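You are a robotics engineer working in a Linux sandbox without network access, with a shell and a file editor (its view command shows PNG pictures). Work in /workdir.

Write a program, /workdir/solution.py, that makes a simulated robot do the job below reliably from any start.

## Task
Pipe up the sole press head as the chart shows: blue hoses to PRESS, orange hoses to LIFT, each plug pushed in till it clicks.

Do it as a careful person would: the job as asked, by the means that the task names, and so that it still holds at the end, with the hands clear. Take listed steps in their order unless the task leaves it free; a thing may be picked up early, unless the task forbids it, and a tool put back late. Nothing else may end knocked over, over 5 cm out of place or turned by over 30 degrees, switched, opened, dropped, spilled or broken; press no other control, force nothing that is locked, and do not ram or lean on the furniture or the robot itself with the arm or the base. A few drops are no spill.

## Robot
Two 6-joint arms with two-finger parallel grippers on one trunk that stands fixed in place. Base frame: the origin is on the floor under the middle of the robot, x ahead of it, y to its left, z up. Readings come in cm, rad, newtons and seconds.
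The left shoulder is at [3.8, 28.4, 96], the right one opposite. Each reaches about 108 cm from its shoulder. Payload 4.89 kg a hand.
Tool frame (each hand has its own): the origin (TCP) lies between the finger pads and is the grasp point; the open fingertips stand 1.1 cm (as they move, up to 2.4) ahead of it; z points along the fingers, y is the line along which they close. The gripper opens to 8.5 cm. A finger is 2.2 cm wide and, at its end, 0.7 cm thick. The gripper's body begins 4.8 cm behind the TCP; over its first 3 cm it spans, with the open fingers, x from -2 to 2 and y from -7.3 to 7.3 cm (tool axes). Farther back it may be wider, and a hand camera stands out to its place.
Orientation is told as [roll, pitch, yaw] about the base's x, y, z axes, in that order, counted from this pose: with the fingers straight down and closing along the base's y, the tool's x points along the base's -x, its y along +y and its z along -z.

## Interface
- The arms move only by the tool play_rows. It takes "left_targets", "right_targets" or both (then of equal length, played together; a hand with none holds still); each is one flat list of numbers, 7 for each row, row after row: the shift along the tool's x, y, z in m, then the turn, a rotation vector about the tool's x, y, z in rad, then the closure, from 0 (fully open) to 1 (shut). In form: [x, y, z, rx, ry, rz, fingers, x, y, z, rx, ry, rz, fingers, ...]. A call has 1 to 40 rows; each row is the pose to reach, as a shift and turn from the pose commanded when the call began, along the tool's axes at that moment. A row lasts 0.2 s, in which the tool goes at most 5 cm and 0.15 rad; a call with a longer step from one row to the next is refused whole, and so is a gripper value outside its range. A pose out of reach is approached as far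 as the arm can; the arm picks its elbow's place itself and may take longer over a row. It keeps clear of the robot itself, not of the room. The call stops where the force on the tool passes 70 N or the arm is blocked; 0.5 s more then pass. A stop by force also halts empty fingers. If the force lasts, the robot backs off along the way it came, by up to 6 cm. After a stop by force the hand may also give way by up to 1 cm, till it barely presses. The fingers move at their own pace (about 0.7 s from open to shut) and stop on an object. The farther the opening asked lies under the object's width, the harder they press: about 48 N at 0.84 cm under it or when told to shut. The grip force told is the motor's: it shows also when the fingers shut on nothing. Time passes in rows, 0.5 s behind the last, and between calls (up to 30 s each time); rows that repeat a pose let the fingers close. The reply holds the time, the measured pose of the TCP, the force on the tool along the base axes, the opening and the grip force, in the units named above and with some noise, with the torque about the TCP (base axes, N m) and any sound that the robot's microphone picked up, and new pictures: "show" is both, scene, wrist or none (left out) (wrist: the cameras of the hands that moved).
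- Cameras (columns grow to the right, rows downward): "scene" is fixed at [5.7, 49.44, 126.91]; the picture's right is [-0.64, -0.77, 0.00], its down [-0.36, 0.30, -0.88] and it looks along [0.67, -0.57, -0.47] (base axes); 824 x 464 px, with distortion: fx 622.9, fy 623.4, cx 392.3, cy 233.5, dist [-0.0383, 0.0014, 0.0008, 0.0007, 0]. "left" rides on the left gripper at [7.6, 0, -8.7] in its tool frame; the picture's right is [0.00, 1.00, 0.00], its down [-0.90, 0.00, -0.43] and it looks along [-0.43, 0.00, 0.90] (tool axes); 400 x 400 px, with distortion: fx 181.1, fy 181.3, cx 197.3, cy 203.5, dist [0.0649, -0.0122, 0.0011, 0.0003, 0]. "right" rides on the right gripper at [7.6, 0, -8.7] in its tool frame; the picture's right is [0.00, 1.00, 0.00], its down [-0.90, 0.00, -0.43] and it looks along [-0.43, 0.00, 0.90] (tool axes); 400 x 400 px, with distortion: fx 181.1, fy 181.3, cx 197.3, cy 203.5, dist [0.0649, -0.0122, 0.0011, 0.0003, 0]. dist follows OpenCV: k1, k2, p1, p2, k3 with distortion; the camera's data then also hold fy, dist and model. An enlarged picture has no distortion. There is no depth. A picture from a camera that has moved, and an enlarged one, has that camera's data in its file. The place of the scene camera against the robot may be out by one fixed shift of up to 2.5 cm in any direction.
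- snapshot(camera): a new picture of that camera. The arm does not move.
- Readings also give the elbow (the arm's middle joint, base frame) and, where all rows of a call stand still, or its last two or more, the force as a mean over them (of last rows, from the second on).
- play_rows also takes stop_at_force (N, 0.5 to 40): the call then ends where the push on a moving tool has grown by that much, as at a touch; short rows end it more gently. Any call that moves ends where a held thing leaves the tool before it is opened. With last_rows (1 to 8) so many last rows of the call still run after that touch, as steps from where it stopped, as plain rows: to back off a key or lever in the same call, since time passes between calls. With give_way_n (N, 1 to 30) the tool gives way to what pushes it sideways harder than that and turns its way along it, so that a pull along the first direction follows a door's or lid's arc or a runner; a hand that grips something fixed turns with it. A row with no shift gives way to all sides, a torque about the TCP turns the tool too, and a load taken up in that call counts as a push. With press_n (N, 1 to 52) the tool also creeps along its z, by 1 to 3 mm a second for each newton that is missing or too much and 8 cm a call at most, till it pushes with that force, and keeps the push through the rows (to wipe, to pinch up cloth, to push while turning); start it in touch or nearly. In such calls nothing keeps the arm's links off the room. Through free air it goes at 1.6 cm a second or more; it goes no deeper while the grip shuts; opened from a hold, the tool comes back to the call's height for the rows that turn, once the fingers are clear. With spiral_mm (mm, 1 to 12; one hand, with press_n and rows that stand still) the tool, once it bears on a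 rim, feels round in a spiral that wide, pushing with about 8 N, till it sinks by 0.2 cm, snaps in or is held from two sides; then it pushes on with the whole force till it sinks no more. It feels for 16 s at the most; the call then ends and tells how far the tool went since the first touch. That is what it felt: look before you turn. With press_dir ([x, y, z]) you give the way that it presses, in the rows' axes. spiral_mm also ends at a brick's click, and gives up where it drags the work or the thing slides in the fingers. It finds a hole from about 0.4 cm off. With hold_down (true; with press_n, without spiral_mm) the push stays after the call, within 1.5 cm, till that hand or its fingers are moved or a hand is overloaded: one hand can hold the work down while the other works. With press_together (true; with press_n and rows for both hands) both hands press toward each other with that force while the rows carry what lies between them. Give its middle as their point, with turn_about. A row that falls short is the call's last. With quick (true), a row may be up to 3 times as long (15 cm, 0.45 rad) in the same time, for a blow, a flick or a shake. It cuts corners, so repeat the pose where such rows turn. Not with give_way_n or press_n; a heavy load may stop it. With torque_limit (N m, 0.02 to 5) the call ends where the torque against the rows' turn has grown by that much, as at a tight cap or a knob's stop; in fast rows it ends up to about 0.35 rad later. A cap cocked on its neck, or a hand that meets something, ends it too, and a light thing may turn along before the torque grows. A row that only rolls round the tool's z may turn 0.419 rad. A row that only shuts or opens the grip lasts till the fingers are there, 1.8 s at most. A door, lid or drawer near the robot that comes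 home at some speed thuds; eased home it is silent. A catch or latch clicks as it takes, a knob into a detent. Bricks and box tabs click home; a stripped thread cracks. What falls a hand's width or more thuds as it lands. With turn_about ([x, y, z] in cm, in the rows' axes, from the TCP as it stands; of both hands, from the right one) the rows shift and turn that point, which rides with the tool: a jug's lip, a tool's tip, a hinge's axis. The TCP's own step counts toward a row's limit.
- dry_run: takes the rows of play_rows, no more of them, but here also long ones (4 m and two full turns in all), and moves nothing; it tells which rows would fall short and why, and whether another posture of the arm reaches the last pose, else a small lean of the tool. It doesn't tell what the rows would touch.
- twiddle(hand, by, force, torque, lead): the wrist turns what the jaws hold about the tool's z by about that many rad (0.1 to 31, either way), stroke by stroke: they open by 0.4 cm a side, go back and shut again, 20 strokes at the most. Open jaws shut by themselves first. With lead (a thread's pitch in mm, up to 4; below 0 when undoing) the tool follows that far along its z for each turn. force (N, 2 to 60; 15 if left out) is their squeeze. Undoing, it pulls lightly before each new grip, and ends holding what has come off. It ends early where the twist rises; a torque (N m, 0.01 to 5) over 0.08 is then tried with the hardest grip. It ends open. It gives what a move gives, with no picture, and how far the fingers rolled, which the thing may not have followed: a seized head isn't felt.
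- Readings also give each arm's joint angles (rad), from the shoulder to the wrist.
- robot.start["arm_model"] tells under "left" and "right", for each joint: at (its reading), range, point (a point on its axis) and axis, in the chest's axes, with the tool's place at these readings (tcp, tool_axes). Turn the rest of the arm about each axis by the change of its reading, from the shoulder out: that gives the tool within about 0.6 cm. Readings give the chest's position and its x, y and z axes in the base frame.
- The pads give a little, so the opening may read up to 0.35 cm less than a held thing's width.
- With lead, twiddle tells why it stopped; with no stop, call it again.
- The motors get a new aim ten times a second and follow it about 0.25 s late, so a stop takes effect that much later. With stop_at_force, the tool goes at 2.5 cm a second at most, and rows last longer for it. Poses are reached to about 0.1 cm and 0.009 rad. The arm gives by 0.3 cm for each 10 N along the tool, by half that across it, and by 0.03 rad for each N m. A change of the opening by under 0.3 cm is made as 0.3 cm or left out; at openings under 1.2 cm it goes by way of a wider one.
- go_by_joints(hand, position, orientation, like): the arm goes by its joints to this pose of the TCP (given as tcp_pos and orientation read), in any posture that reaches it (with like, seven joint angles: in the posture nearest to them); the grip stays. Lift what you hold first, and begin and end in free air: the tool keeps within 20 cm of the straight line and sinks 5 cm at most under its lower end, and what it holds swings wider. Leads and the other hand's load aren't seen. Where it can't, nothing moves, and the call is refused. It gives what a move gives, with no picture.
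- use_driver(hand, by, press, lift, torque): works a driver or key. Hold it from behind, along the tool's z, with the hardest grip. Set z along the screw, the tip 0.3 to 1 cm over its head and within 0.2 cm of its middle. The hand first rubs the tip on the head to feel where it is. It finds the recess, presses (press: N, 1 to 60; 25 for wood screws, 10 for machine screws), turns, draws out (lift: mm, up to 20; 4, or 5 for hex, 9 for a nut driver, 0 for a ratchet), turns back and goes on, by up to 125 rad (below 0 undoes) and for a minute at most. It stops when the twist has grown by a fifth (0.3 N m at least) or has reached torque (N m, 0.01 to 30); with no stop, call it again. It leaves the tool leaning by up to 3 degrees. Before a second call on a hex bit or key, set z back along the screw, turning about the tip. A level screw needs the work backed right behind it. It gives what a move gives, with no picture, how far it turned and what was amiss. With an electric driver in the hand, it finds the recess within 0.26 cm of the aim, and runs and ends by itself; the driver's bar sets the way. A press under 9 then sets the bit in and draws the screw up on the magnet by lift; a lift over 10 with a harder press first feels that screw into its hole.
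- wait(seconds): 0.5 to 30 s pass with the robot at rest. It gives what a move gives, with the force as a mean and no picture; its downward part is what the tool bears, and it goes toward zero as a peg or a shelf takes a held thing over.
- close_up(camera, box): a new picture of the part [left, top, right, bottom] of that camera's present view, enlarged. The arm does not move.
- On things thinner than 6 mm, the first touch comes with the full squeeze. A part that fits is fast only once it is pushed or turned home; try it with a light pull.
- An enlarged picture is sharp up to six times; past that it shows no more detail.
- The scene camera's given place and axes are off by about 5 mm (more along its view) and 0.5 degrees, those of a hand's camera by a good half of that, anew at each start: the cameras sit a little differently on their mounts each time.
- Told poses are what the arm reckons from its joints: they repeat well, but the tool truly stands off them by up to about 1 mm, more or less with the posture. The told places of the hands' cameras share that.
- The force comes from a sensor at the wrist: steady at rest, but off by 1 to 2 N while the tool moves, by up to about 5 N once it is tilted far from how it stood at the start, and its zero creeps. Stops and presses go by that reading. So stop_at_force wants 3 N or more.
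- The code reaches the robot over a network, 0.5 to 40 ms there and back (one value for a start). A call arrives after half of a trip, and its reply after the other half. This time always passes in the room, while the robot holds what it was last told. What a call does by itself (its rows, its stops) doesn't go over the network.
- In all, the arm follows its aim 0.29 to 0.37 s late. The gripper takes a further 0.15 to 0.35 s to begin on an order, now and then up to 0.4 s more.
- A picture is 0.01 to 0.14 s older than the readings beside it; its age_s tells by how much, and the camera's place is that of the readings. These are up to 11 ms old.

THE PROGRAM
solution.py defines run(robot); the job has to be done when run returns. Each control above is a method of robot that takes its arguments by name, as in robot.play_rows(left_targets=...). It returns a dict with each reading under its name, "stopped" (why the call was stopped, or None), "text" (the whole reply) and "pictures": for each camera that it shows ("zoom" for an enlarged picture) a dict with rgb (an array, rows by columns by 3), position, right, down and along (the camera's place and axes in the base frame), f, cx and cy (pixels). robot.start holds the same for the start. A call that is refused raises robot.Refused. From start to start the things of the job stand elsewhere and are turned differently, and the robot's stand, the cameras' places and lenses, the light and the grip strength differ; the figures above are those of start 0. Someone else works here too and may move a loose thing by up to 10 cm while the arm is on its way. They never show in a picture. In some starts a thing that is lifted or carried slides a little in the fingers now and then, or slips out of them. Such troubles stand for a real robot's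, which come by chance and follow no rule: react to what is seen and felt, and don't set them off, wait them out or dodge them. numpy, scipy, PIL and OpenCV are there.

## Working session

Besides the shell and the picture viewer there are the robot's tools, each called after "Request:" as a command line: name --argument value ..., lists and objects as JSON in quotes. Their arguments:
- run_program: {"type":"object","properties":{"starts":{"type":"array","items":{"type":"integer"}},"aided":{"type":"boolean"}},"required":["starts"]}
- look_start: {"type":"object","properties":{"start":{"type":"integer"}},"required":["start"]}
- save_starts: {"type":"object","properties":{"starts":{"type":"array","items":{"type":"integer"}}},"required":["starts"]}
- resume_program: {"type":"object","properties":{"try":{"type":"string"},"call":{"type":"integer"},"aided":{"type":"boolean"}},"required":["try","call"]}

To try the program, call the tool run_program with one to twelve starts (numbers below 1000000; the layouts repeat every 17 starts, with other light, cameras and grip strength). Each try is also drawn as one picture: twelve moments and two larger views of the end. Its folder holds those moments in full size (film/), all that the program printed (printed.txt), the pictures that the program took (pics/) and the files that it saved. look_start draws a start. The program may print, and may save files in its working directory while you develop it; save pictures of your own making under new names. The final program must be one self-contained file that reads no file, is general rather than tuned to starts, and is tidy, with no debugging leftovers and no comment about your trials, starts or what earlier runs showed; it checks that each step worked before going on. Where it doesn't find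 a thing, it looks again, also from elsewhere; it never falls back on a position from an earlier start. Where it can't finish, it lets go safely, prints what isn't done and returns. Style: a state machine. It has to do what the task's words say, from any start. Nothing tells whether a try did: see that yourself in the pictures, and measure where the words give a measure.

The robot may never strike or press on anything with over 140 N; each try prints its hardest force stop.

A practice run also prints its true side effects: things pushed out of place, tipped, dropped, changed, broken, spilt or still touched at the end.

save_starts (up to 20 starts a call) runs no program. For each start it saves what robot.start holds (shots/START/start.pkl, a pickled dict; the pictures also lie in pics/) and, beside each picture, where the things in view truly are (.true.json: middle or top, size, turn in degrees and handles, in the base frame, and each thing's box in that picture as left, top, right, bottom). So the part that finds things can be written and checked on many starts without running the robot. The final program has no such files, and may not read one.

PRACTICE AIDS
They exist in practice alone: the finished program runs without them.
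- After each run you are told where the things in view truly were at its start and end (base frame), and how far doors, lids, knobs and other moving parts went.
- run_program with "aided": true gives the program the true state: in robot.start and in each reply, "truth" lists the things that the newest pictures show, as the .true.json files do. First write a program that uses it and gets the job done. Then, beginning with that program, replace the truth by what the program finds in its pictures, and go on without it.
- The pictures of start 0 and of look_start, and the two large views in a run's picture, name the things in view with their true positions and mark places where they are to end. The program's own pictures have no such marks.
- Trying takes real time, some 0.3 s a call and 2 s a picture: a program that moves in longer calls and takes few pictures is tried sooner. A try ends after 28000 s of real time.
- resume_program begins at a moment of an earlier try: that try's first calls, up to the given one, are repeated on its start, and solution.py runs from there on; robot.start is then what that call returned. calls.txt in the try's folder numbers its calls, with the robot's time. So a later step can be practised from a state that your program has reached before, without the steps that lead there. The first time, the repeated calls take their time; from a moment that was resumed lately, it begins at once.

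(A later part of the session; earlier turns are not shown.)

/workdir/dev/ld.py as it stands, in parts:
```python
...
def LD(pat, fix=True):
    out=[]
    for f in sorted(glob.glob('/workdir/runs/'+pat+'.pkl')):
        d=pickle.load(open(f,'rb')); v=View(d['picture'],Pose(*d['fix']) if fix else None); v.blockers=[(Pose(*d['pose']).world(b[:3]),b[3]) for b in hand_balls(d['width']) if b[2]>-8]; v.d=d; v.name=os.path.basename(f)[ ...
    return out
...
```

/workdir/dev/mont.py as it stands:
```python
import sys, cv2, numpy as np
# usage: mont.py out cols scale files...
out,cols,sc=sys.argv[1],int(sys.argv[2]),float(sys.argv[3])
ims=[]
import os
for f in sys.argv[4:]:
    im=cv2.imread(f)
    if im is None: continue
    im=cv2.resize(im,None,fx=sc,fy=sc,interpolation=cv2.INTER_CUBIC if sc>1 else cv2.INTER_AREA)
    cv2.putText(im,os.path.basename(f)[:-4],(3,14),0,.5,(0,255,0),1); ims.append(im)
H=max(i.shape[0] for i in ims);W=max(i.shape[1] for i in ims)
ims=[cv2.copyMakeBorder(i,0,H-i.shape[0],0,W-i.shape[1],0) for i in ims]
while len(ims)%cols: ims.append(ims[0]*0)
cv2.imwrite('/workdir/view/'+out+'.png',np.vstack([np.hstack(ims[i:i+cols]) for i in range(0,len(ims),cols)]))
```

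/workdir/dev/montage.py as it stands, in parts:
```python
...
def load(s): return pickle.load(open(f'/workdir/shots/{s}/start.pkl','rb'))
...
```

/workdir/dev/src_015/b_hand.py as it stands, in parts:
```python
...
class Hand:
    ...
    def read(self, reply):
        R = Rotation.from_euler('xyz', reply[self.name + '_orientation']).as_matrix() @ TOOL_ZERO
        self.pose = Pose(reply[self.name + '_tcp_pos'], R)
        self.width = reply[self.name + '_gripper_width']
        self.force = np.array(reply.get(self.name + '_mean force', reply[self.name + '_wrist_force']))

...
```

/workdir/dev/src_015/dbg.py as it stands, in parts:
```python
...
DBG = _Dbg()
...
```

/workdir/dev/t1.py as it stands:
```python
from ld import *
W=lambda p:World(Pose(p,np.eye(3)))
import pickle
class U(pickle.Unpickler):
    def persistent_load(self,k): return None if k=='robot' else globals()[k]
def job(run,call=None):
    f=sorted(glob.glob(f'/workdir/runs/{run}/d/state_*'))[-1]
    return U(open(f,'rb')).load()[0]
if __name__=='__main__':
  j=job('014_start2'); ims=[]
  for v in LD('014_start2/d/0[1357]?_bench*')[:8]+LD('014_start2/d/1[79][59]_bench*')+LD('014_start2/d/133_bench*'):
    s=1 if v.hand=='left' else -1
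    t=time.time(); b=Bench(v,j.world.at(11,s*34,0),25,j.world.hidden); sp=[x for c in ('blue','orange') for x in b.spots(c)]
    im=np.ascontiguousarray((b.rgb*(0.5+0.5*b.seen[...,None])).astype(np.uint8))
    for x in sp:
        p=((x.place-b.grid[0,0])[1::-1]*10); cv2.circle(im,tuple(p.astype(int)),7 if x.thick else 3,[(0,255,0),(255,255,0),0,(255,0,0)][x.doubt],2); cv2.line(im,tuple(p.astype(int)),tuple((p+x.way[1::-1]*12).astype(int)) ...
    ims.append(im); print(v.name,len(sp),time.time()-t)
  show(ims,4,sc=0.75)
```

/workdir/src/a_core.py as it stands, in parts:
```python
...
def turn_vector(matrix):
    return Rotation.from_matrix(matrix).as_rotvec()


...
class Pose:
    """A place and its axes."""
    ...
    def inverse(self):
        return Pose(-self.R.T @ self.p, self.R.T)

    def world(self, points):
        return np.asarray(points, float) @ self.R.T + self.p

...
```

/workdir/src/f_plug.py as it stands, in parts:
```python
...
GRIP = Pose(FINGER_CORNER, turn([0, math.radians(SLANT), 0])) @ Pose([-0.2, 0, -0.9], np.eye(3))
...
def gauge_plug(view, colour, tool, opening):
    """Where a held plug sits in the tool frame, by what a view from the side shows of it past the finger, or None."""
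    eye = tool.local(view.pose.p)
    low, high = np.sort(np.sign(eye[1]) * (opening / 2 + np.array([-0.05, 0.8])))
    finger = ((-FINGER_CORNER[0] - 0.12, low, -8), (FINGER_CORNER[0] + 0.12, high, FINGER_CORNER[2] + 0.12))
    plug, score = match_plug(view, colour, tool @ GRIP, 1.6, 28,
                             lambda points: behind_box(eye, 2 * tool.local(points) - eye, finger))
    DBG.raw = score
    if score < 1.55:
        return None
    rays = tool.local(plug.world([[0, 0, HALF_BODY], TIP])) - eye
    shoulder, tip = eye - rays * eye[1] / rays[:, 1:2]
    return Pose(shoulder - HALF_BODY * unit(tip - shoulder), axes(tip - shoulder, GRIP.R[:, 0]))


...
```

```bash
cd /workdir; for s in 1 3 4 6 7 8 9 10 11 12 13 14; do echo == $s; grep -E "TROUBLE|short|pop|thud|bare|link" runs/016_start$s/log.txt | sed -E 's/\(\((left|right) [A-Za-z]+ (True|False).*\)\)//; s/the force on the tool passed its limit at//; s/\(the readings.*measured one//' | cut -c6-150 | awk '{k=$2$3$4$5$6$7; if(k!=p) print; p=k}'; done
```

```text
== 1
#24 link (2 (B PRESS))
#27 TROUBLE a plug sits badly in the fingers 0  112.50
#45 TROUBLE the hanging plug cannot be taken 1  261.70
#61 link (2 (B PRESS))
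#81 link (5 (B LIFT))
#101 link (3 (A LIFT))
#132   short: None ((right [75.13 24.78 108.79] [76.36 28.02 80.86] [-0.50 0.80 -0.30]))
#132 TROUBLE an arm was stopped on its way 0  780.10
#148   short: None ((right [75.16 24.89 108.84] [76.36 28.02 80.86] [-0.40 1.20 -0.50]))
#148 TROUBLE an arm was stopped on its way 1  862.00
#163 link (1 (A PRESS))
#187 link (6 (C LIFT))
#203 TROUBLE no hose is in sight and in reach 4  1141.70
== 3
#24 link (2 (B PRESS))
#44 link (5 (B LIFT))
#64 link (1 (A PRESS))
#74   short: None ((left [93.60 33.86 103.36] [71.00 29.79 85.26] [-0.60 -0.80 0.40]) (right [58.34 -35.66 108.87] [52.00 -36.00 110.00] [0.00 -0
#74 TROUBLE an arm was stopped on its way 0  387.50
#75   short: None ((left [93.45 33.83 104.32] [93.36 33.75 107.36] [-0.20 0.00 0.00]))
#75 TROUBLE an arm was stopped on its way 1  389.90
#76   short: None ((left [93.20 33.88 105.16] [93.18 33.73 108.29] [-0.10 -0.40 0.60]))
#76 TROUBLE an arm was stopped on its way 2  392.30
#77   short: None ((left [92.91 33.80 106.04] [92.91 33.78 109.16] [0.10 0.00 0.30]))
#77 TROUBLE an arm was stopped on its way 3  394.70
#78   short: None ((left [92.65 33.85 107.06] [92.63 33.72 110.11] [-0.30 -0.50 0.20]))
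#78 TROUBLE an arm was stopped on its way 4  397.10
#79   short: None ((left [92.39 33.88 107.89] [92.33 33.75 111.05] [-0.40 -0.10 0.90]))
#79 TROUBLE an arm was stopped on its way 5  399.60
#80   short: None ((left [92.12 33.79 108.81] [92.06 33.77 111.88] [-0.10 -0.60 -0.10]))
#80 TROUBLE an arm was stopped on its way 6  402.00
#81   short: None ((left [91.92 33.84 109.73] [91.77 33.69 112.81] [0.00 -0.70 -0.30]))
#81 TROUBLE an arm was stopped on its way 7  404.40
#82   short: None ((left [91.57 33.77 110.63] [91.51 33.74 113.73] [0.10 0.20 -0.20]))
#82 TROUBLE an arm was stopped on its way 8  406.80
#83   short: None ((left [91.28 33.75 111.51] [91.16 33.67 114.62] [0.30 -0.50 0.40]))
#83 TROUBLE an arm was stopped on its way 9  409.20
#84   short: None ((left [90.99 33.76 112.46] [90.86 33.71 115.49] [-0.20 -0.40 0.00]))
#84 TROUBLE an arm was stopped on its way 10  411.60
#85   short: None ((left [90.70 33.82 113.31] [90.53 33.67 116.43] [-0.40 -0.30 0.10]))
#85 TROUBLE an arm was stopped on its way 11  414.00
#86   short: None ((left [90.43 33.79 114.14] [90.20 33.70 117.28] [0.20 -0.20 -0.20]))
#86   short: None ((left [90.06 33.78 115.10] [89.87 33.65 118.15] [0.10 0.00 0.40]))
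#86   short: None ((left [89.78 33.84 115.99] [89.51 33.67 119.08] [-0.10 -0.30 0.50]))
== 4
#24 link (2 (B PRESS))
#44 link (5 (B LIFT))
#68 link (1 (A PRESS))
#71 TROUBLE the plug does not click in socket ('A', 'PRESS') 0  405.50
#72 link (1 (A PRESS))
#92 link (3 (A LIFT))
#112 link (4 (C PRESS))
#122   short: None ((right [93.60 -28.98 103.49] [74.54 -21.00 85.32] [-0.40 -0.60 -0.10]) (left [66.03 37.00 107.87] [52.00 36.00 110.00] [-0.10
#122 TROUBLE an arm was stopped on its way 0  717.50
#123   short: None ((right [93.40 -28.95 104.42] [93.24 -28.77 107.48] [-1.20 0.10 0.10]))
#123 TROUBLE an arm was stopped on its way 1  723.70
#124   short: None ((right [93.08 -28.94 105.32] [93.03 -28.75 108.39] [-0.40 0.10 -0.80]))
#124 TROUBLE an arm was stopped on its way 2  726.20
#125   short: None ((right [92.93 -28.95 106.15] [92.69 -28.73 109.31] [-0.60 -1.10 -0.30]))
#125 TROUBLE an arm was stopped on its way 3  729.70
#126   short: None ((right [92.66 -28.85 107.09] [92.50 -28.70 110.14] [-1.00 0.10 -0.10]))
#126 TROUBLE an arm was stopped on its way 4  732.20
#127   short: None ((right [92.37 -28.86 108.01] [92.23 -28.64 111.05] [-0.60 -0.10 0.20]))
#127 TROUBLE an arm was stopped on its way 5  734.70
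#128   short: None ((right [92.11 -28.81 108.91] [91.93 -28.68 111.98] [-0.90 -0.50 -0.10]))
#128 TROUBLE an arm was stopped on its way 6  737.20
#129   short: None ((right [91.82 -28.77 109.83] [91.65 -28.60 112.87] [-1.20 0.20 -0.40]))
#129 TROUBLE an arm was stopped on its way 7  739.70
#130   short: None ((right [91.53 -28.79 110.74] [91.33 -28.55 113.76] [-0.70 -0.40 -0.40]))
#130 TROUBLE an arm was stopped on its way 8  742.20
#131   short: None ((right [91.17 -28.77 111.61] [91.03 -28.60 114.68] [-1.00 0.30 -0.30]))
#131 TROUBLE an arm was stopped on its way 9  744.70
#132   short: None ((right [90.92 -28.75 112.52] [90.64 -28.58 115.58] [-0.70 0.00 -0.40]))
#132 TROUBLE an arm was stopped on its way 10  747.40
#133   short: None ((right [90.58 -28.72 113.38] [90.34 -28.54 116.49] [-0.30 -0.20 -0.90]))
#133 TROUBLE an arm was stopped on its way 11  750.00
#134   short: None ((right [90.26 -28.71 114.30] [89.99 -28.52 117.36] [-0.20 -0.20 -0.30]))
#134   short: None ((right [89.93 -28.67 115.21] [89.65 -28.52 118.24] [-0.60 0.00 -0.60]))
#134   short: None ((right [89.63 -28.67 116.05] [89.30 -28.46 119.13] [-0.80 -0.20 -0.40]))
== 6
#26 link (2 (B PRESS))
#46 link (5 (B LIFT))
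#66 link (1 (A PRESS))
#86 TROUBLE the hanging plug does not keep still 0  456.60
#98 link (3 (A LIFT))
#118 link (4 (C PRESS))
#140 link (6 (C LIFT))
#150 bare ()
== 7
#25 link (2 (B PRESS))
#45 link (1 (A PRESS))
#69 link (4 (C PRESS))
#89 link (5 (B LIFT))
#101   short: None ((left [75.77 -18.22 84.17] [75.85 -20.27 83.55] [-16.40 59.90 16.10]))
#101 TROUBLE an arm was stopped on its way 0  570.50
#102   short: None ((left [70.41 -12.66 102.93] [69.91 -11.77 104.05] [1.10 0.80 1.10]))
#102 TROUBLE an arm was stopped on its way 1  574.80
#108   short: None ((left [75.95 -18.84 83.48] [75.86 -20.55 83.37] [-11.50 46.40 2.40]))
#108 TROUBLE an arm was stopped on its way 2  605.30
#109   short: stopped in row 11 (left hand):  97 N  ((left [71.20 -12.18 95.03] [70.02 -11.78 104.05] [9.70 9.50 -28.10]))
#109 TROUBLE an arm was stopped on its way 3  609.60
#110   short: stopped in row 5 (left hand):  89 N  ((left [70.16 -9.84 96.09] [69.85 -10.04 104.05] [11.10 2.50 -28.00]))
#110 TROUBLE an arm was stopped on its way 4  612.60
#111   short: stopped in row 4 (left hand):  95 N  ((left [69.40 -7.88 96.96] [69.17 -7.73 104.05] [12.60 -0.80 -29.10]))
#111 TROUBLE an arm was stopped on its way 5  615.60
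#112   short: stopped in row 4 (left hand):  93 N  ((left [68.90 -6.21 97.58] [68.74 -5.71 104.05] [13.30 -4.30 -29.80]))
#112   heard pop t 618.60
#112 TROUBLE an arm was stopped on its way 6  618.60
#124 link (3 (A LIFT))
#133 bare (6 (C PRESS) (C LIFT) (C LIFT) 6 (C LIFT))
#133   heard pop t 744.00
#142 link (4 (C PRESS))
#151 bare (6 (C LIFT) (C LIFT) 6 (C LIFT))
#161   short: stopped in row 4 (left hand):  85 N  ((left [76.15 -18.40 84.34] [77.25 -21.90 83.52] [-10.90 36.40 9.00]))
#161 TROUBLE an arm was stopped on its way 0  916.40
#173 link (6 (C LIFT))
#182 bare ()
== 8
#25 link (2 (B PRESS))
#28 TROUBLE a plug sits badly in the fingers 0  112.00
#40 link (2 (B PRESS))
#60 link (5 (B LIFT))
#80 link (3 (A LIFT))
#101 link (1 (A PRESS))
#122 link (4 (C PRESS))
#144 link (6 (C LIFT))
#153 bare ()
== 9
#25 link (2 (B PRESS))
#47 link (1 (A PRESS))
#56   heard pop t 287.70
#56   short: stopped in row 4 (left hand):  90 N  ((left [72.64 14.91 92.35] [72.52 28.75 112.58] [0.80 0.60 -0.90]))
#56   heard thud t 289.20
#56 TROUBLE an arm was stopped on its way 0  289.20
#68 link (5 (B LIFT))
#77 bare (1 3 4 6 (C PRESS) (C LIFT) 1 3 4 (A LIFT) (C PRESS) (C LIFT) 1 4 6 (A LIFT) (C PRESS) (C LIFT))
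#77   heard pop t 406.20
#93 TROUBLE the hanging plug cannot be taken 0  532.80
#97 bare (1 3 4 6 (A PRESS) (A LIFT) (C PRESS) (C LIFT) 1 3 4 (A PRESS) (A LIFT) (C PRESS) (C LIFT) 1 4 6 (A LIFT) (C PRESS) (C LIFT))
#113 link (3 (A LIFT))
#148   short: None ((right [75.62 20.93 108.98] [76.54 23.02 81.08] [0.80 0.30 -0.10]))
#148 TROUBLE an arm was stopped on its way 0  809.40
#165   short: None ((right [75.60 20.70 108.99] [76.54 23.02 81.08] [0.70 -0.10 0.40]))
#165 TROUBLE an arm was stopped on its way 1  892.00
#182   short: None ((right [75.71 20.90 109.00] [76.54 23.02 81.08] [0.80 0.20 0.00]))
#182 TROUBLE an arm was stopped on its way 2  977.20
#199   short: None ((right [75.67 20.95 108.97] [76.54 23.02 81.08] [0.50 0.10 -0.30]))
#199 TROUBLE an arm was stopped on its way 3  1060.10
#216   short: None ((right [75.58 20.95 109.01] [76.54 23.02 81.08] [0.60 0.00 -0.70]))
#216 TROUBLE an arm was stopped on its way 4  1145.00
#233   short: None ((right [75.74 20.94 108.90] [76.54 23.02 81.08] [0.60 0.30 -0.30]))
#233 TROUBLE an arm was stopped on its way 5  1230.50
#250   short: None ((right [75.68 20.94 109.00] [76.54 23.02 81.08] [0.30 -0.10 -1.00]))
#250 TROUBLE an arm was stopped on its way 6  1315.90
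#267   short: None ((right [75.69 20.92 108.94] [76.54 23.02 81.08] [0.60 -0.10 -0.50]))
#267 TROUBLE an arm was stopped on its way 7  1399.80
#284   short: None ((right [75.60 20.91 108.91] [76.54 23.02 81.08] [0.60 0.00 -0.50]))
#284 TROUBLE an arm was stopped on its way 8  1479.80
#301   short: None ((right [75.69 20.95 109.02] [76.54 23.02 81.08] [1.00 -0.10 -0.70]))
#301 TROUBLE an arm was stopped on its way 9  1561.00
#318   short: None ((right [75.66 20.75 109.00] [76.54 23.02 81.08] [0.70 0.00 -0.40]))
#318 TROUBLE an arm was stopped on its way 10  1645.40
#335   short: None ((right [75.63 20.87 108.98] [76.54 23.02 81.08] [0.60 0.60 -0.90]))
#335 TROUBLE an arm was stopped on its way 11  1732.00
#336   short: None ((right [75.65 21.09 108.88] [76.54 23.02 81.08] [0.90 1.00 -1.00]))
#336   heard thud t 1740.50
== 10
#24 link (2 (B PRESS))
#44 link (1 (A PRESS))
#64 link (5 (B LIFT))
#84 link (3 (A LIFT))
#94   short: None ((right [93.76 -33.92 103.47] [80.63 -26.39 85.44] [-0.10 0.40 -0.10]) (left [58.47 35.68 109.02] [52.00 36.00 110.00] [0.20 0.
#94 TROUBLE an arm was stopped on its way 0  510.90
#95   short: None ((right [93.56 -33.93 104.43] [93.51 -33.85 107.50] [0.40 0.10 -0.30]))
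#95 TROUBLE an arm was stopped on its way 1  515.80
#96   short: None ((right [93.31 -34.04 105.36] [93.26 -33.82 108.44] [0.00 0.30 0.00]))
#96 TROUBLE an arm was stopped on its way 2  518.20
#97   short: None ((right [93.07 -33.98 106.28] [93.00 -33.95 109.35] [0.00 0.40 -0.30]))
#97 TROUBLE an arm was stopped on its way 3  520.60
#98   short: None ((right [92.80 -34.00 107.22] [92.75 -33.89 110.26] [0.20 0.30 -0.60]))
#98 TROUBLE an arm was stopped on its way 4  523.00
#99   short: None ((right [92.51 -33.97 108.11] [92.49 -33.83 111.20] [0.30 0.40 -0.60]))
#99 TROUBLE an arm was stopped on its way 5  525.40
#100   short: None ((right [92.26 -33.97 109.06] [92.15 -33.86 112.09] [0.60 0.20 -0.20]))
#100 TROUBLE an arm was stopped on its way 6  527.90
#101   short: None ((right [92.00 -33.95 109.89] [91.87 -33.85 112.99] [0.50 0.10 -0.60]))
#101 TROUBLE an arm was stopped on its way 7  530.20
#102   short: None ((right [91.74 -33.94 110.87] [91.57 -33.85 113.90] [0.20 0.10 -0.30]))
#102 TROUBLE an arm was stopped on its way 8  532.60
#103   short: None ((right [91.41 -33.95 111.73] [91.29 -33.84 114.83] [0.00 0.60 -0.10]))
#103 TROUBLE an arm was stopped on its way 9  535.00
#104   short: None ((right [91.10 -33.95 112.68] [90.94 -33.85 115.70] [0.10 0.20 0.10]))
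#104 TROUBLE an arm was stopped on its way 10  537.40
#105   short: None ((right [90.79 -33.93 113.48] [90.62 -33.86 116.63] [0.20 0.60 -0.20]))
#105 TROUBLE an arm was stopped on its way 11  539.80
#106   short: None ((right [90.48 -33.97 114.36] [90.26 -33.80 117.48] [-0.10 0.40 -0.40]))
#106   short: None ((right [90.18 -33.97 115.31] [89.94 -33.86 118.34] [0.10 0.10 -0.10]))
#106   short: None ((right [89.82 -33.94 116.07] [89.62 -33.89 119.26] [-0.10 0.50 -0.50]))
== 11
#25 link (2 (B PRESS))
#28 TROUBLE a plug sits badly in the fingers 0  112.50
#41 link (2 (B PRESS))
#44 TROUBLE a plug sits badly in the fingers 1  179.10
#62 TROUBLE the hanging plug cannot be taken 2  303.40
#78 link (2 (B PRESS))
#98 link (5 (B LIFT))
#99   short: None ((left [90.55 -8.60 96.36] [91.00 -8.72 88.23] [0.60 1.50 -1.60]) (right [79.46 -20.24 96.98] [79.44 -20.20 97.14] [-1.20 0.50 
#99 TROUBLE an arm was stopped on its way 0  537.50
#100 link (5 (B LIFT))
#101   short: None ((left [90.30 -8.68 96.56] [91.00 -8.74 88.27] [1.10 1.90 -1.30]) (right [79.41 -20.53 97.16] [79.44 -20.55 97.14] [-1.20 0.30
#101 TROUBLE an arm was stopped on its way 1  544.30
#102 link (5 (B LIFT))
#103   short: None ((left [90.35 -8.65 96.49] [91.00 -8.71 88.27] [1.50 1.30 -1.30]) (right [79.48 -20.47 97.14] [79.44 -20.49 97.14] [-0.60 0.70
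#103 TROUBLE an arm was stopped on its way 2  551.00
#104 link (5 (B LIFT))
#105   short: None ((left [90.47 -8.70 96.42] [91.00 -8.74 88.24] [0.90 1.60 -1.70]) (right [79.50 -20.55 97.08] [79.44 -20.56 97.14] [-1.20 1.00
#105 TROUBLE an arm was stopped on its way 3  557.80
#106 link (5 (B LIFT))
#107   short: None ((left [90.34 -8.72 96.55] [91.00 -8.71 88.27] [0.70 1.90 -2.10]) (right [79.43 -20.55 97.16] [79.44 -20.49 97.14] [-1.10 0.90
#107 TROUBLE an arm was stopped on its way 4  566.40
#108 link (5 (B LIFT))
#109   short: None ((left [90.27 -8.77 96.53] [91.00 -8.74 88.27] [1.10 1.50 -1.80]) (right [79.44 -20.50 97.12] [79.44 -20.56 97.14] [-1.30 0.60
#109 TROUBLE an arm was stopped on its way 5  575.00
#110 link (5 (B LIFT))
#111   short: None ((left [90.32 -8.73 96.50] [91.00 -8.74 88.27] [1.10 2.00 -1.30]) (right [79.48 -20.43 97.10] [79.44 -20.53 97.14] [-1.10 0.80
#111 TROUBLE an arm was stopped on its way 6  587.70
#112 link (5 (B LIFT))
#113   short: None ((left [90.32 -8.67 96.50] [91.00 -8.77 88.28] [1.30 1.50 -1.40]) (right [79.46 -20.57 97.11] [79.44 -20.56 97.14] [-1.10 0.70
#113 TROUBLE an arm was stopped on its way 7  594.60
#114 link (5 (B LIFT))
#115   short: None ((left [90.37 -8.77 96.51] [91.00 -8.77 88.28] [1.40 1.70 -1.30]) (right [79.46 -20.50 97.20] [79.44 -20.53 97.14] [-1.60 0.80
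#115 TROUBLE an arm was stopped on its way 8  601.20
#116 link (5 (B LIFT))
#117   short: None ((left [90.54 -8.64 96.48] [91.00 -8.69 88.26] [1.20 1.80 -1.20]) (right [79.45 -20.43 97.13] [79.44 -20.44 97.14] [-1.70 0.60
#117 TROUBLE an arm was stopped on its way 9  607.90
#118 link (5 (B LIFT))
#119   short: None ((left [90.38 -8.71 96.48] [91.00 -8.74 88.30] [0.80 1.60 -2.60]) (right [79.46 -20.63 97.05] [79.44 -20.58 97.14] [-0.70 0.40
#119 TROUBLE an arm was stopped on its way 10  614.60
#120 link (5 (B LIFT))
#121   short: None ((left [90.37 -8.66 96.51] [91.00 -8.71 88.27] [1.40 2.00 -1.50]) (right [79.45 -20.42 97.11] [79.44 -20.49 97.14] [-1.40 0.60
#121 TROUBLE an arm was stopped on its way 11  621.20
== 12
#25 link (2 (B PRESS))
#45 link (5 (B LIFT))
#65 link (1 (A PRESS))
#85 link (3 (A LIFT))
#105 link (6 (C LIFT))
#128 link (4 (C PRESS))
#137 bare ()
== 13
#24 link (2 (B PRESS))
#45 link (1 (A PRESS))
#59   short: stopped in row 12 (right hand):  87 N  ((left [69.14 38.70 98.80] [75.46 29.62 87.01] [0.20 0.60 -1.20]) (right [74.88 21.78 94.01] 
#59 TROUBLE an arm was stopped on its way 0  326.10
#60   short: stopped in row 5 (right hand):  90 N  ((left [69.09 38.62 98.31] [75.46 29.62 87.01] [0.10 1.10 -0.50]) (right [74.59 20.56 95.04] [
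#60 TROUBLE an arm was stopped on its way 1  329.00
#61   short: stopped in row 5 (right hand):  94 N  ((left [69.05 38.74 98.02] [75.46 29.62 87.01] [-0.50 0.80 -0.20]) (right [74.32 19.84 96.02] 
#61 TROUBLE an arm was stopped on its way 2  331.90
#62   short: stopped in row 5 (right hand):  92 N  ((left [69.12 38.62 97.65] [75.46 29.62 87.01] [-0.10 1.30 -0.90]) (right [74.18 19.17 96.43] 
#62 TROUBLE an arm was stopped on its way 3  334.90
#63   short: stopped in row 4 (right hand):  88 N  ((left [73.99 38.03 101.46] [76.84 37.73 103.59] [-0.20 1.20 -0.60]) (right [74.61 17.93 96.99
#63 TROUBLE an arm was stopped on its way 4  337.80
#64   short: stopped in row 3 (right hand):  94 N  ((left [75.79 37.82 102.77] [76.84 37.73 103.59] [0.10 1.90 -0.70]) (right [74.73 17.58 97.23]
#64 TROUBLE an arm was stopped on its way 5  340.60
#65   short: stopped in row 3 (right hand):  95 N  ((left [76.35 37.81 103.34] [76.84 37.73 103.59] [-0.10 1.40 -0.60]) (right [74.70 17.43 97.35
#65 TROUBLE an arm was stopped on its way 6  343.40
#66   short: stopped in row 3 (right hand):  95 N  ((left [76.64 37.76 103.52] [76.84 37.73 103.59] [-0.30 1.30 -0.80]) (right [74.80 17.45 97.41
#66 TROUBLE an arm was stopped on its way 7  346.10
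#67   short: stopped in row 3 (right hand):  94 N  ((left [76.74 37.75 103.54] [76.84 37.73 103.59] [0.00 1.60 -1.20]) (right [74.79 17.31 97.55]
#67 TROUBLE an arm was stopped on its way 8  348.90
#68   short: stopped in row 3 (right hand):  94 N  ((left [76.77 37.75 103.54] [76.84 37.73 103.59] [0.00 1.10 -0.70]) (right [74.86 17.40 97.57]
#68 TROUBLE an arm was stopped on its way 9  351.70
#69   short: stopped in row 3 (right hand):  94 N  ((left [76.79 37.81 103.58] [76.84 37.73 103.59] [0.10 1.70 -1.60]) (right [74.87 17.44 97.60]
#69 TROUBLE an arm was stopped on its way 10  354.50
#70   short: stopped in row 3 (right hand):  87 N  ((left [76.79 37.74 103.60] [76.84 37.73 103.59] [0.30 1.80 -0.80]) (right [74.86 17.42 97.58]
#70 TROUBLE an arm was stopped on its way 11  357.30
#71   heard pop, thud t 376.80
== 14
#24 link (2 (B PRESS))
#27 TROUBLE a plug sits badly in the fingers 0  108.50
#39 link (2 (B PRESS))
#59 link (5 (B LIFT))
#79 link (1 (A PRESS))
#81   short: stopped in row 7 (left hand):  95 N  ((left [81.17 17.88 91.28] [82.28 26.50 106.12] [-4.00 -31.80 -8.00]))
#81 TROUBLE an arm was stopped on its way 0  436.80
#82   short: stopped in row 4 (left hand):  92 N  ((left [80.83 19.54 93.21] [81.68 22.84 104.00] [0.60 0.60 -0.40]))
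#82 TROUBLE an arm was stopped on its way 1  439.50
#100 link (4 (C PRESS))
#120 link (3 (A LIFT))
#130   short: None ((right [93.73 -33.94 103.53] [73.34 -28.54 85.35] [-0.50 0.60 0.50]) (left [60.41 35.50 108.72] [52.00 36.00 110.00] [0.40 0.
#130 TROUBLE an arm was stopped on its way 0  718.30
#131   short: None ((right [93.48 -33.93 104.42] [93.45 -33.73 107.55] [-0.40 0.00 0.70]))
#131 TROUBLE an arm was stopped on its way 1  723.20
#132   short: None ((right [93.26 -33.96 105.36] [93.19 -33.72 108.43] [0.50 0.90 0.50]))
#132 TROUBLE an arm was stopped on its way 2  725.60
#133   short: None ((right [93.01 -33.85 106.28] [92.96 -33.74 109.33] [0.10 0.50 0.70]))
#133 TROUBLE an arm was stopped on its way 3  728.00
#134   short: None ((right [92.75 -33.86 107.16] [92.68 -33.66 110.27] [-0.70 0.70 0.20]))
#134 TROUBLE an arm was stopped on its way 4  730.50
#135   short: None ((right [92.49 -33.84 108.12] [92.41 -33.65 111.14] [-0.70 0.50 0.40]))
#135 TROUBLE an arm was stopped on its way 5  733.00
#136   short: None ((right [92.23 -33.81 109.04] [92.12 -33.64 112.11] [-0.50 0.80 0.30]))
#136 TROUBLE an arm was stopped on its way 6  735.40
#137   short: None ((right [91.92 -33.80 109.97] [91.84 -33.62 113.03] [-1.00 0.60 -0.10]))
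#137 TROUBLE an arm was stopped on its way 7  737.80
#138   short: None ((right [91.66 -33.78 110.80] [91.52 -33.58 113.89] [-0.50 -0.10 0.00]))
#138 TROUBLE an arm was stopped on its way 8  740.20
#139   short: None ((right [91.34 -33.69 111.75] [91.21 -33.59 114.79] [-0.50 1.20 0.10]))
#139 TROUBLE an arm was stopped on its way 9  742.60
#140   short: None ((right [91.04 -33.72 112.59] [90.88 -33.52 115.73] [-0.30 0.00 0.10]))
#140 TROUBLE an arm was stopped on its way 10  745.00
#141   short: None ((right [90.67 -33.65 113.51] [90.55 -33.55 116.61] [-0.20 0.80 0.10]))
#141 TROUBLE an arm was stopped on its way 11  747.40
#142   short: None ((right [90.43 -33.64 114.35] [90.17 -33.46 117.48] [0.00 0.70 -0.30]))
#142   short: None ((right [90.07 -33.66 115.25] [89.86 -33.43 118.34] [-0.80 0.50 0.50]))
#142   short: None ((right [89.78 -33.53 116.17] [89.49 -33.46 119.23] [-0.30 -0.30 0.20]))
```

```bash
cd /workdir/dev; for s in 1 8 11 14; do grep -E "^ *[0-9]+ #2[4-8] .*gauge (left|right)" ../runs/016_start$s/log.txt | cut -c6-150; done; python3 mont.py m 6 0.66 ../runs/016_start{1,8,11,14}/d/02[4-8]_side*.jpg ../runs/016_start{3,4}/d/02[4-8]_side*.jpg
```

```text
#24   gauge left 1.55 None score None true ([0.10 -0.08 -0.10] 9 9.75)
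#25   gauge right 1.35 None score 0.76 true ([0.72 -0.04 -0.48] 2 0.14)
#26   gauge right 1.35 None score 0.79 true ([0.62 -0.04 -0.49] 2 0.14)
#27   gauge right 1.35 None score -0.09 true ([0.71 -0.03 -0.56] 2 0.14)
#25   gauge left 1.59 None score None true ([0.19 0.09 -0.06] 9 8.83)
#26   gauge right 1.39 None score 1.14 true ([0.52 -0.02 -0.30] 1 0.12)
#27   gauge right 1.39 None score 1.10 true ([0.52 -0.00 -0.25] 1 0.14)
#28   gauge right 1.39 None score 0.08 true ([0.52 -0.03 -0.21] 1 0.14)
#25   gauge left 1.57 None score None true ([-0.07 -0.03 0.05] 10 10.06)
#26   gauge right 1.39 ([-0.79 0.27] 16.63) score 2.40 true ([0.07 0.03 -0.05] 1 0.11)
#27   gauge right 1.39 ([-0.79 1.18] 16.59) score 2.35 true ([0.09 0.04 -0.12] 2 0.14)
#28   gauge right 1.39 None score -0.06 true ([0.08 0.03 -0.12] 2 0.14)
#24   gauge left 1.55 None score None true ([-0.05 -0.10 -0.00] 9 9.33)
#25   gauge right 1.40 None score 1.27 true ([0.68 -0.03 -0.38] 1 0.18)
#26   gauge right 1.40 None score 1.33 true ([0.73 -0.03 -0.36] 1 0.10)
#27   gauge right 1.40 None score 0.96 true ([0.73 -0.02 -0.33] 1 0.18)
```

View /workdir/view/m.png

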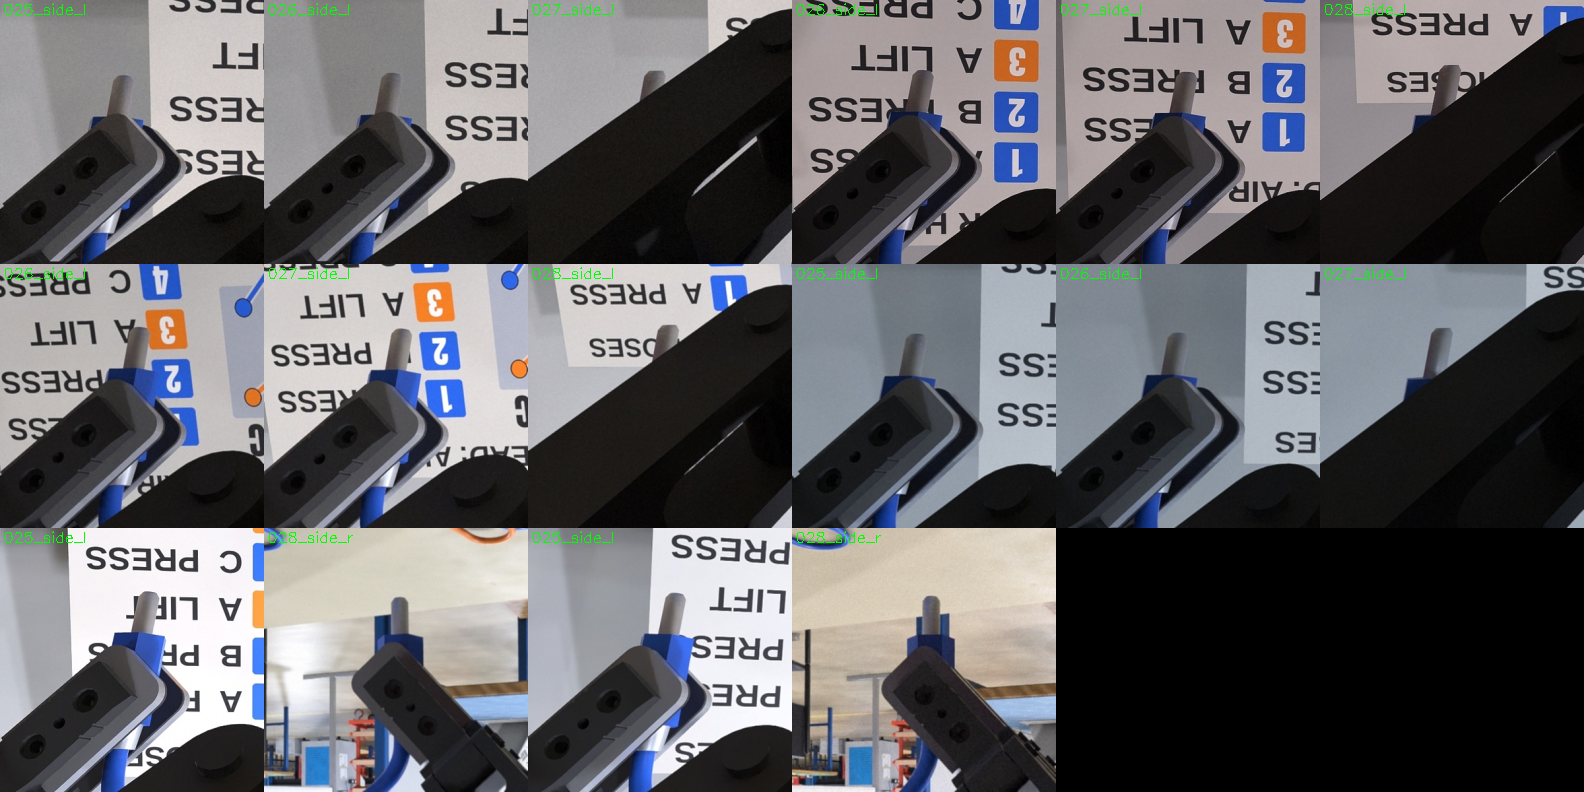

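```bash
cd /workdir/dev; for s in 1 8 14; do grep -E "^ *[0-9]+ #(1[4-9]|2[0-4]) .*(gauge|pre|candid|drop)" ../runs/016_start$s/log.txt | cut -c6-150; done; cat > t9.py <<'P'
from t1 import *
import pickle
src2=open('/workdir/src/f_plug.py').read().replace('score < 1.55','score < -9'); exec(src2)
rows=[]
for s in (1,3,4,6,7,8,9,10,11,12,13,14):
  for v in LD(f'016_start{s}/d/*_side_*'):
    p,R,w,true=pickle.load(open(f'/workdir/runs/016_start{s}/d/{v.name[:3]}_tool.pk','rb')); tool=Pose(p,R)
    if true is None: continue
    q=GRIP.inverse()@gauge_plug(v,v.d['colour'],tool,w); e=q.world([0,0,.7])-[0,0,.7]-true[0]
    rows.append((DBG.raw,s,v.name,true[0][0],true[0][2],e[0],e[2],np.degrees(turn_vector(q.R))[1],true[1]))
rows.sort()
for r in rows:
    if r[0]<1.9 or abs(r[5])>.25 or abs(r[6])>.3: print('%.2f %d %s true %.2f %.2f err %.2f %.2f tilt %.1f %s'%r)
a=np.array([r[3:7] for r in rows if r[0]>1.55]); print(len(a),np.median(a,0),a.std(0))
P
python3 t9.py
```

```text
#15   candidate [-0.30 -0.24 -1.27] [-0.09 0.05 -0.99] 5.40 0.04
#16   pre [-0.08 -0.25 0.23] [-0.07 0.07 -1.00] 5.67 0.23 tilt 40.85 aside 0.14
#18   gauge right 1.39 None score None true ([0.60 -0.16 -0.59] 6 5.87)
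#18   drop [-3.72 6.22 31.57]
#21   candidate [0.37 0.56 1.11] [0.02 -0.16 -0.99] 6.43 0.00
#22   pre [-0.08 0.02 0.07] [0.01 -0.17 -0.99] 6.43 0.04 tilt 46.80 aside 0.62
#24   gauge left 1.55 None score None true ([0.10 -0.08 -0.10] 9 9.75)
#24   drop [-2.69 -7.22 25.83]
#24 == gauge call 58 t 107.90
#16   candidate [0.12 -0.39 -0.93] [-0.08 0.05 -1.00] 6.21 0.08
#17   pre [-0.05 -0.06 0.08] [-0.07 0.04 -1.00] 6.23 0.10 tilt 41.44 aside 0.07
#19   gauge right 1.39 None score None true ([0.50 -0.06 -0.31] 5 5.06)
#19   drop [-3.95 6.34 31.27]
#22   candidate [0.83 0.42 0.11] [-0.04 -0.15 -0.99] 6.30 0.00
#23   pre [0.01 0.01 -0.00] [-0.03 -0.15 -0.99] 6.23 0.02 tilt 43.89 aside 0.18
#15   candidate [-0.12 -0.28 -1.25] [-0.05 0.06 -1.00] 6.07 0.19
#16   pre [-0.03 -0.18 0.22] [-0.07 0.05 -1.00] 5.62 0.20 tilt 43.07 aside 0.07
#18   gauge right 1.40 None score None true ([0.74 -0.00 -0.34] 5 4.82)
#18   drop [-3.81 6.17 31.52]
#21   candidate [-0.32 0.62 1.34] [0.02 -0.16 -0.99] 6.74 0.00
#22   pre [0.07 0.00 -0.06] [0.01 -0.17 -0.99] 6.72 0.06 tilt 46.67 aside 0.60
#24   gauge left 1.55 None score None true ([-0.05 -0.10 -0.00] 9 9.33)
#24   drop [-2.21 -7.22 25.73]
#24 == gauge call 58 t 103.20
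-0.09 1 027_side_l true 0.71 -0.56 err 0.49 -0.96 tilt -2.7 2
-0.06 11 028_side_l true 0.08 -0.12 err 1.06 -1.43 tilt -5.2 2
-0.04 11 044_side_l true -0.19 -0.05 err 1.20 -1.35 tilt -14.0 1
0.08 8 028_side_l true 0.52 -0.21 err 0.59 -1.30 tilt -7.6 1
0.76 1 025_side_l true 0.72 -0.48 err -0.21 0.13 tilt 2.7 2
0.79 1 026_side_l true 0.62 -0.49 err -0.11 0.14 tilt 2.7 2
0.96 14 027_side_l true 0.73 -0.33 err -0.02 0.08 tilt 2.7 1
1.10 8 027_side_l true 0.52 -0.25 err -0.12 0.03 tilt 1.6 1
1.14 8 026_side_l true 0.52 -0.30 err -0.08 0.08 tilt 1.6 1
1.27 14 025_side_l true 0.68 -0.38 err -0.01 0.16 tilt 2.4 1
1.33 14 026_side_l true 0.73 -0.36 err -0.03 0.11 tilt 2.4 1
1.68 1 065_side_r true 0.14 -0.11 err -0.12 0.07 tilt 1.5 1
1.77 12 029_side_r true 0.14 -0.02 err 0.06 -0.21 tilt 1.5 1
1.77 1 191_side_r true 0.10 -0.06 err -0.14 0.06 tilt -0.8 1
1.83 12 049_side_l true -0.01 -0.15 err -0.08 -0.00 tilt -0.0 0
1.84 7 146_side_r true -0.07 -0.10 err -0.12 -0.06 tilt 2.3 2
1.87 9 072_side_l true -0.15 -0.05 err -0.08 0.06 tilt -0.8 1
1.87 4 076_side_l true -0.06 -0.10 err -0.01 -0.02 tilt -0.8 1
1.89 1 082_side_r true 0.20 -0.12 err -0.05 0.10 tilt -0.8 1
2.35 11 027_side_l true 0.09 -0.12 err -0.88 1.30 tilt 16.6 2
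2.40 11 026_side_l true 0.07 -0.05 err -0.86 0.32 tilt 16.6 1
2.66 11 043_side_l true -0.19 -0.06 err -0.62 1.28 tilt 16.6 1
2.81 11 042_side_l true -0.14 -0.06 err -0.65 0.25 tilt 15.9 1
95 [ 0.05  0.01 -0.02  0.01] [0.17 0.18 0.17 0.21]
```

```bash
cd /workdir/dev; grep -E "^ *[0-9]+ #(79|8[0-3]) " ../runs/016_start14/log.txt | cut -c6-190 | grep -v "push \["; grep -E "^ *[0-9]+ #(4[7-9]|5[0-7]) " ../runs/016_start9/log.txt | cut -c6-190| grep -v "push \["; python3 mont.py m 3 0.8 ../runs/016_start14/d/0{65,8[0-3]}_*.jpg ../runs/016_start9/d/0{31,53,57}_*.jpg
```

```text
#79   gauge right 1.52 None score None true ([-0.02 -0.01 -0.02] 8 8.06)
#79   drop [-2.60 7.75 25.56]
#79 == carry call 240 t 409.90
#79 link (1 (A PRESS))
#79 == gauge call 241 t 416.00
#80   gauge left 1.40 ([-0.26 0.23] -0.00) score 4.22 true ([-0.32 0.01 0.22] 1 0.24)
#80 == enter call 243 t 417.00
#81   gauge left 1.40 None score None true ([-0.33 -0.04 0.25] 1 0.14)
#81 enter left (A PRESS) down [0.07 0.01 -0.36] [0.20 0.60 -1.20]
#81 == push call 247 t 422.90
#81   heard snap t 430.90
#81 == let_go call 256 t 431.70
#81   short: stopped in row 7 (left hand): the force on the tool passed its limit at 95 N (the readings are from after the stop); the commanded pose is now the measured one ((left [81.1
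#81 TROUBLE an arm was stopped on its way 0 ((left None False 2.60) (right upright True 1.40)) 436.80
#82 == sort_out call 260 t 436.80
#82   short: stopped in row 4 (left hand): the force on the tool passed its limit at 92 N (the readings are from after the stop); the commanded pose is now the measured one ((left [80.8
#82 TROUBLE an arm was stopped on its way 1 ((left None False 2.65) (right upright True 1.40)) 439.50
#83 == sort_out call 263 t 439.50
#83 == gauge call 265 t 445.00
#47   gauge left 1.51 None score None true ([0.03 0.05 0.11] 5 5.35)
#47   drop [-3.19 -6.14 26.39]
#47 == carry call 135 t 216.70
#47 link (1 (A PRESS))
#47 == gauge call 136 t 222.40
#48   gauge left 1.51 ([0.00 0.03] 0.00) score 2.91 true ([0.00 -0.04 0.14] 1 0.30)
#48 == enter call 138 t 224.30
#49   gauge left 1.51 None score None true ([-0.01 -0.03 0.17] 1 0.30)
#49 enter left (A PRESS) down [0.00 -0.01 -0.42] [0.90 -0.10 0.20]
#49 == push call 142 t 230.20
#49   heard snap t 234.30
#49 == let_go call 148 t 235.20
#50 == gauge call 151 t 239.90
#51   gauge right 1.49 ([0.71 -0.25] 9.67) score 2.39 true ([0.58 -0.05 -0.21] 2 0.17)
#51 == enter call 153 t 241.90
#52   gauge right 1.49 None score None true ([0.61 -0.06 -0.25] 7 9.74)
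#52 enter right 1 down [0.02 -0.01 -0.07] [-0.10 -0.10 -0.20]
#52   spiral [-0.28 -0.06 -0.70] [-0.99 -0.49 7.23] stopped in row 2 (right hand): it sank and bears again, or is held from two sides; the commanded pose is now the measured one 257.50
#52 == push call 158 t 257.50
#52   heard snap t 262.20
#52 == let_go call 164 t 263.00
#53 == find call 168 t 270.10
#55 pick orange left 0.00 [73.20 14.38 74.78] True 33.00 [0.00 -0.00 -1.00]
#55 == pick call 171 t 272.90
#56   near ((12.00 [73.29 15.02 74.78]) (14.28 [73.29 15.02 74.78]) (16.27 [73.29 15.02 74.78])) [0.16 0.99 0.00]
#56   touch 0.08 True [0.20 0.00 0.70]
#56   width 1.61 [0.90 0.03 -0.06]
#56 == hang call 178 t 286.40
#56   heard pop t 287.70
#56   short: stopped in row 4 (left hand): the force on the tool passed its limit at 90 N (the readings are from after the stop); the commanded pose is now the measured one ((left [72.6
#56   heard thud t 289.20
#56 TROUBLE an arm was stopped on its way 0 ((left flat False 1.56) (right None False 8.52)) 289.20
#57 == sort_out call 181 t 289.20
#57 == hang call 181 t 289.20
#57 == take call 182 t 295.80
```

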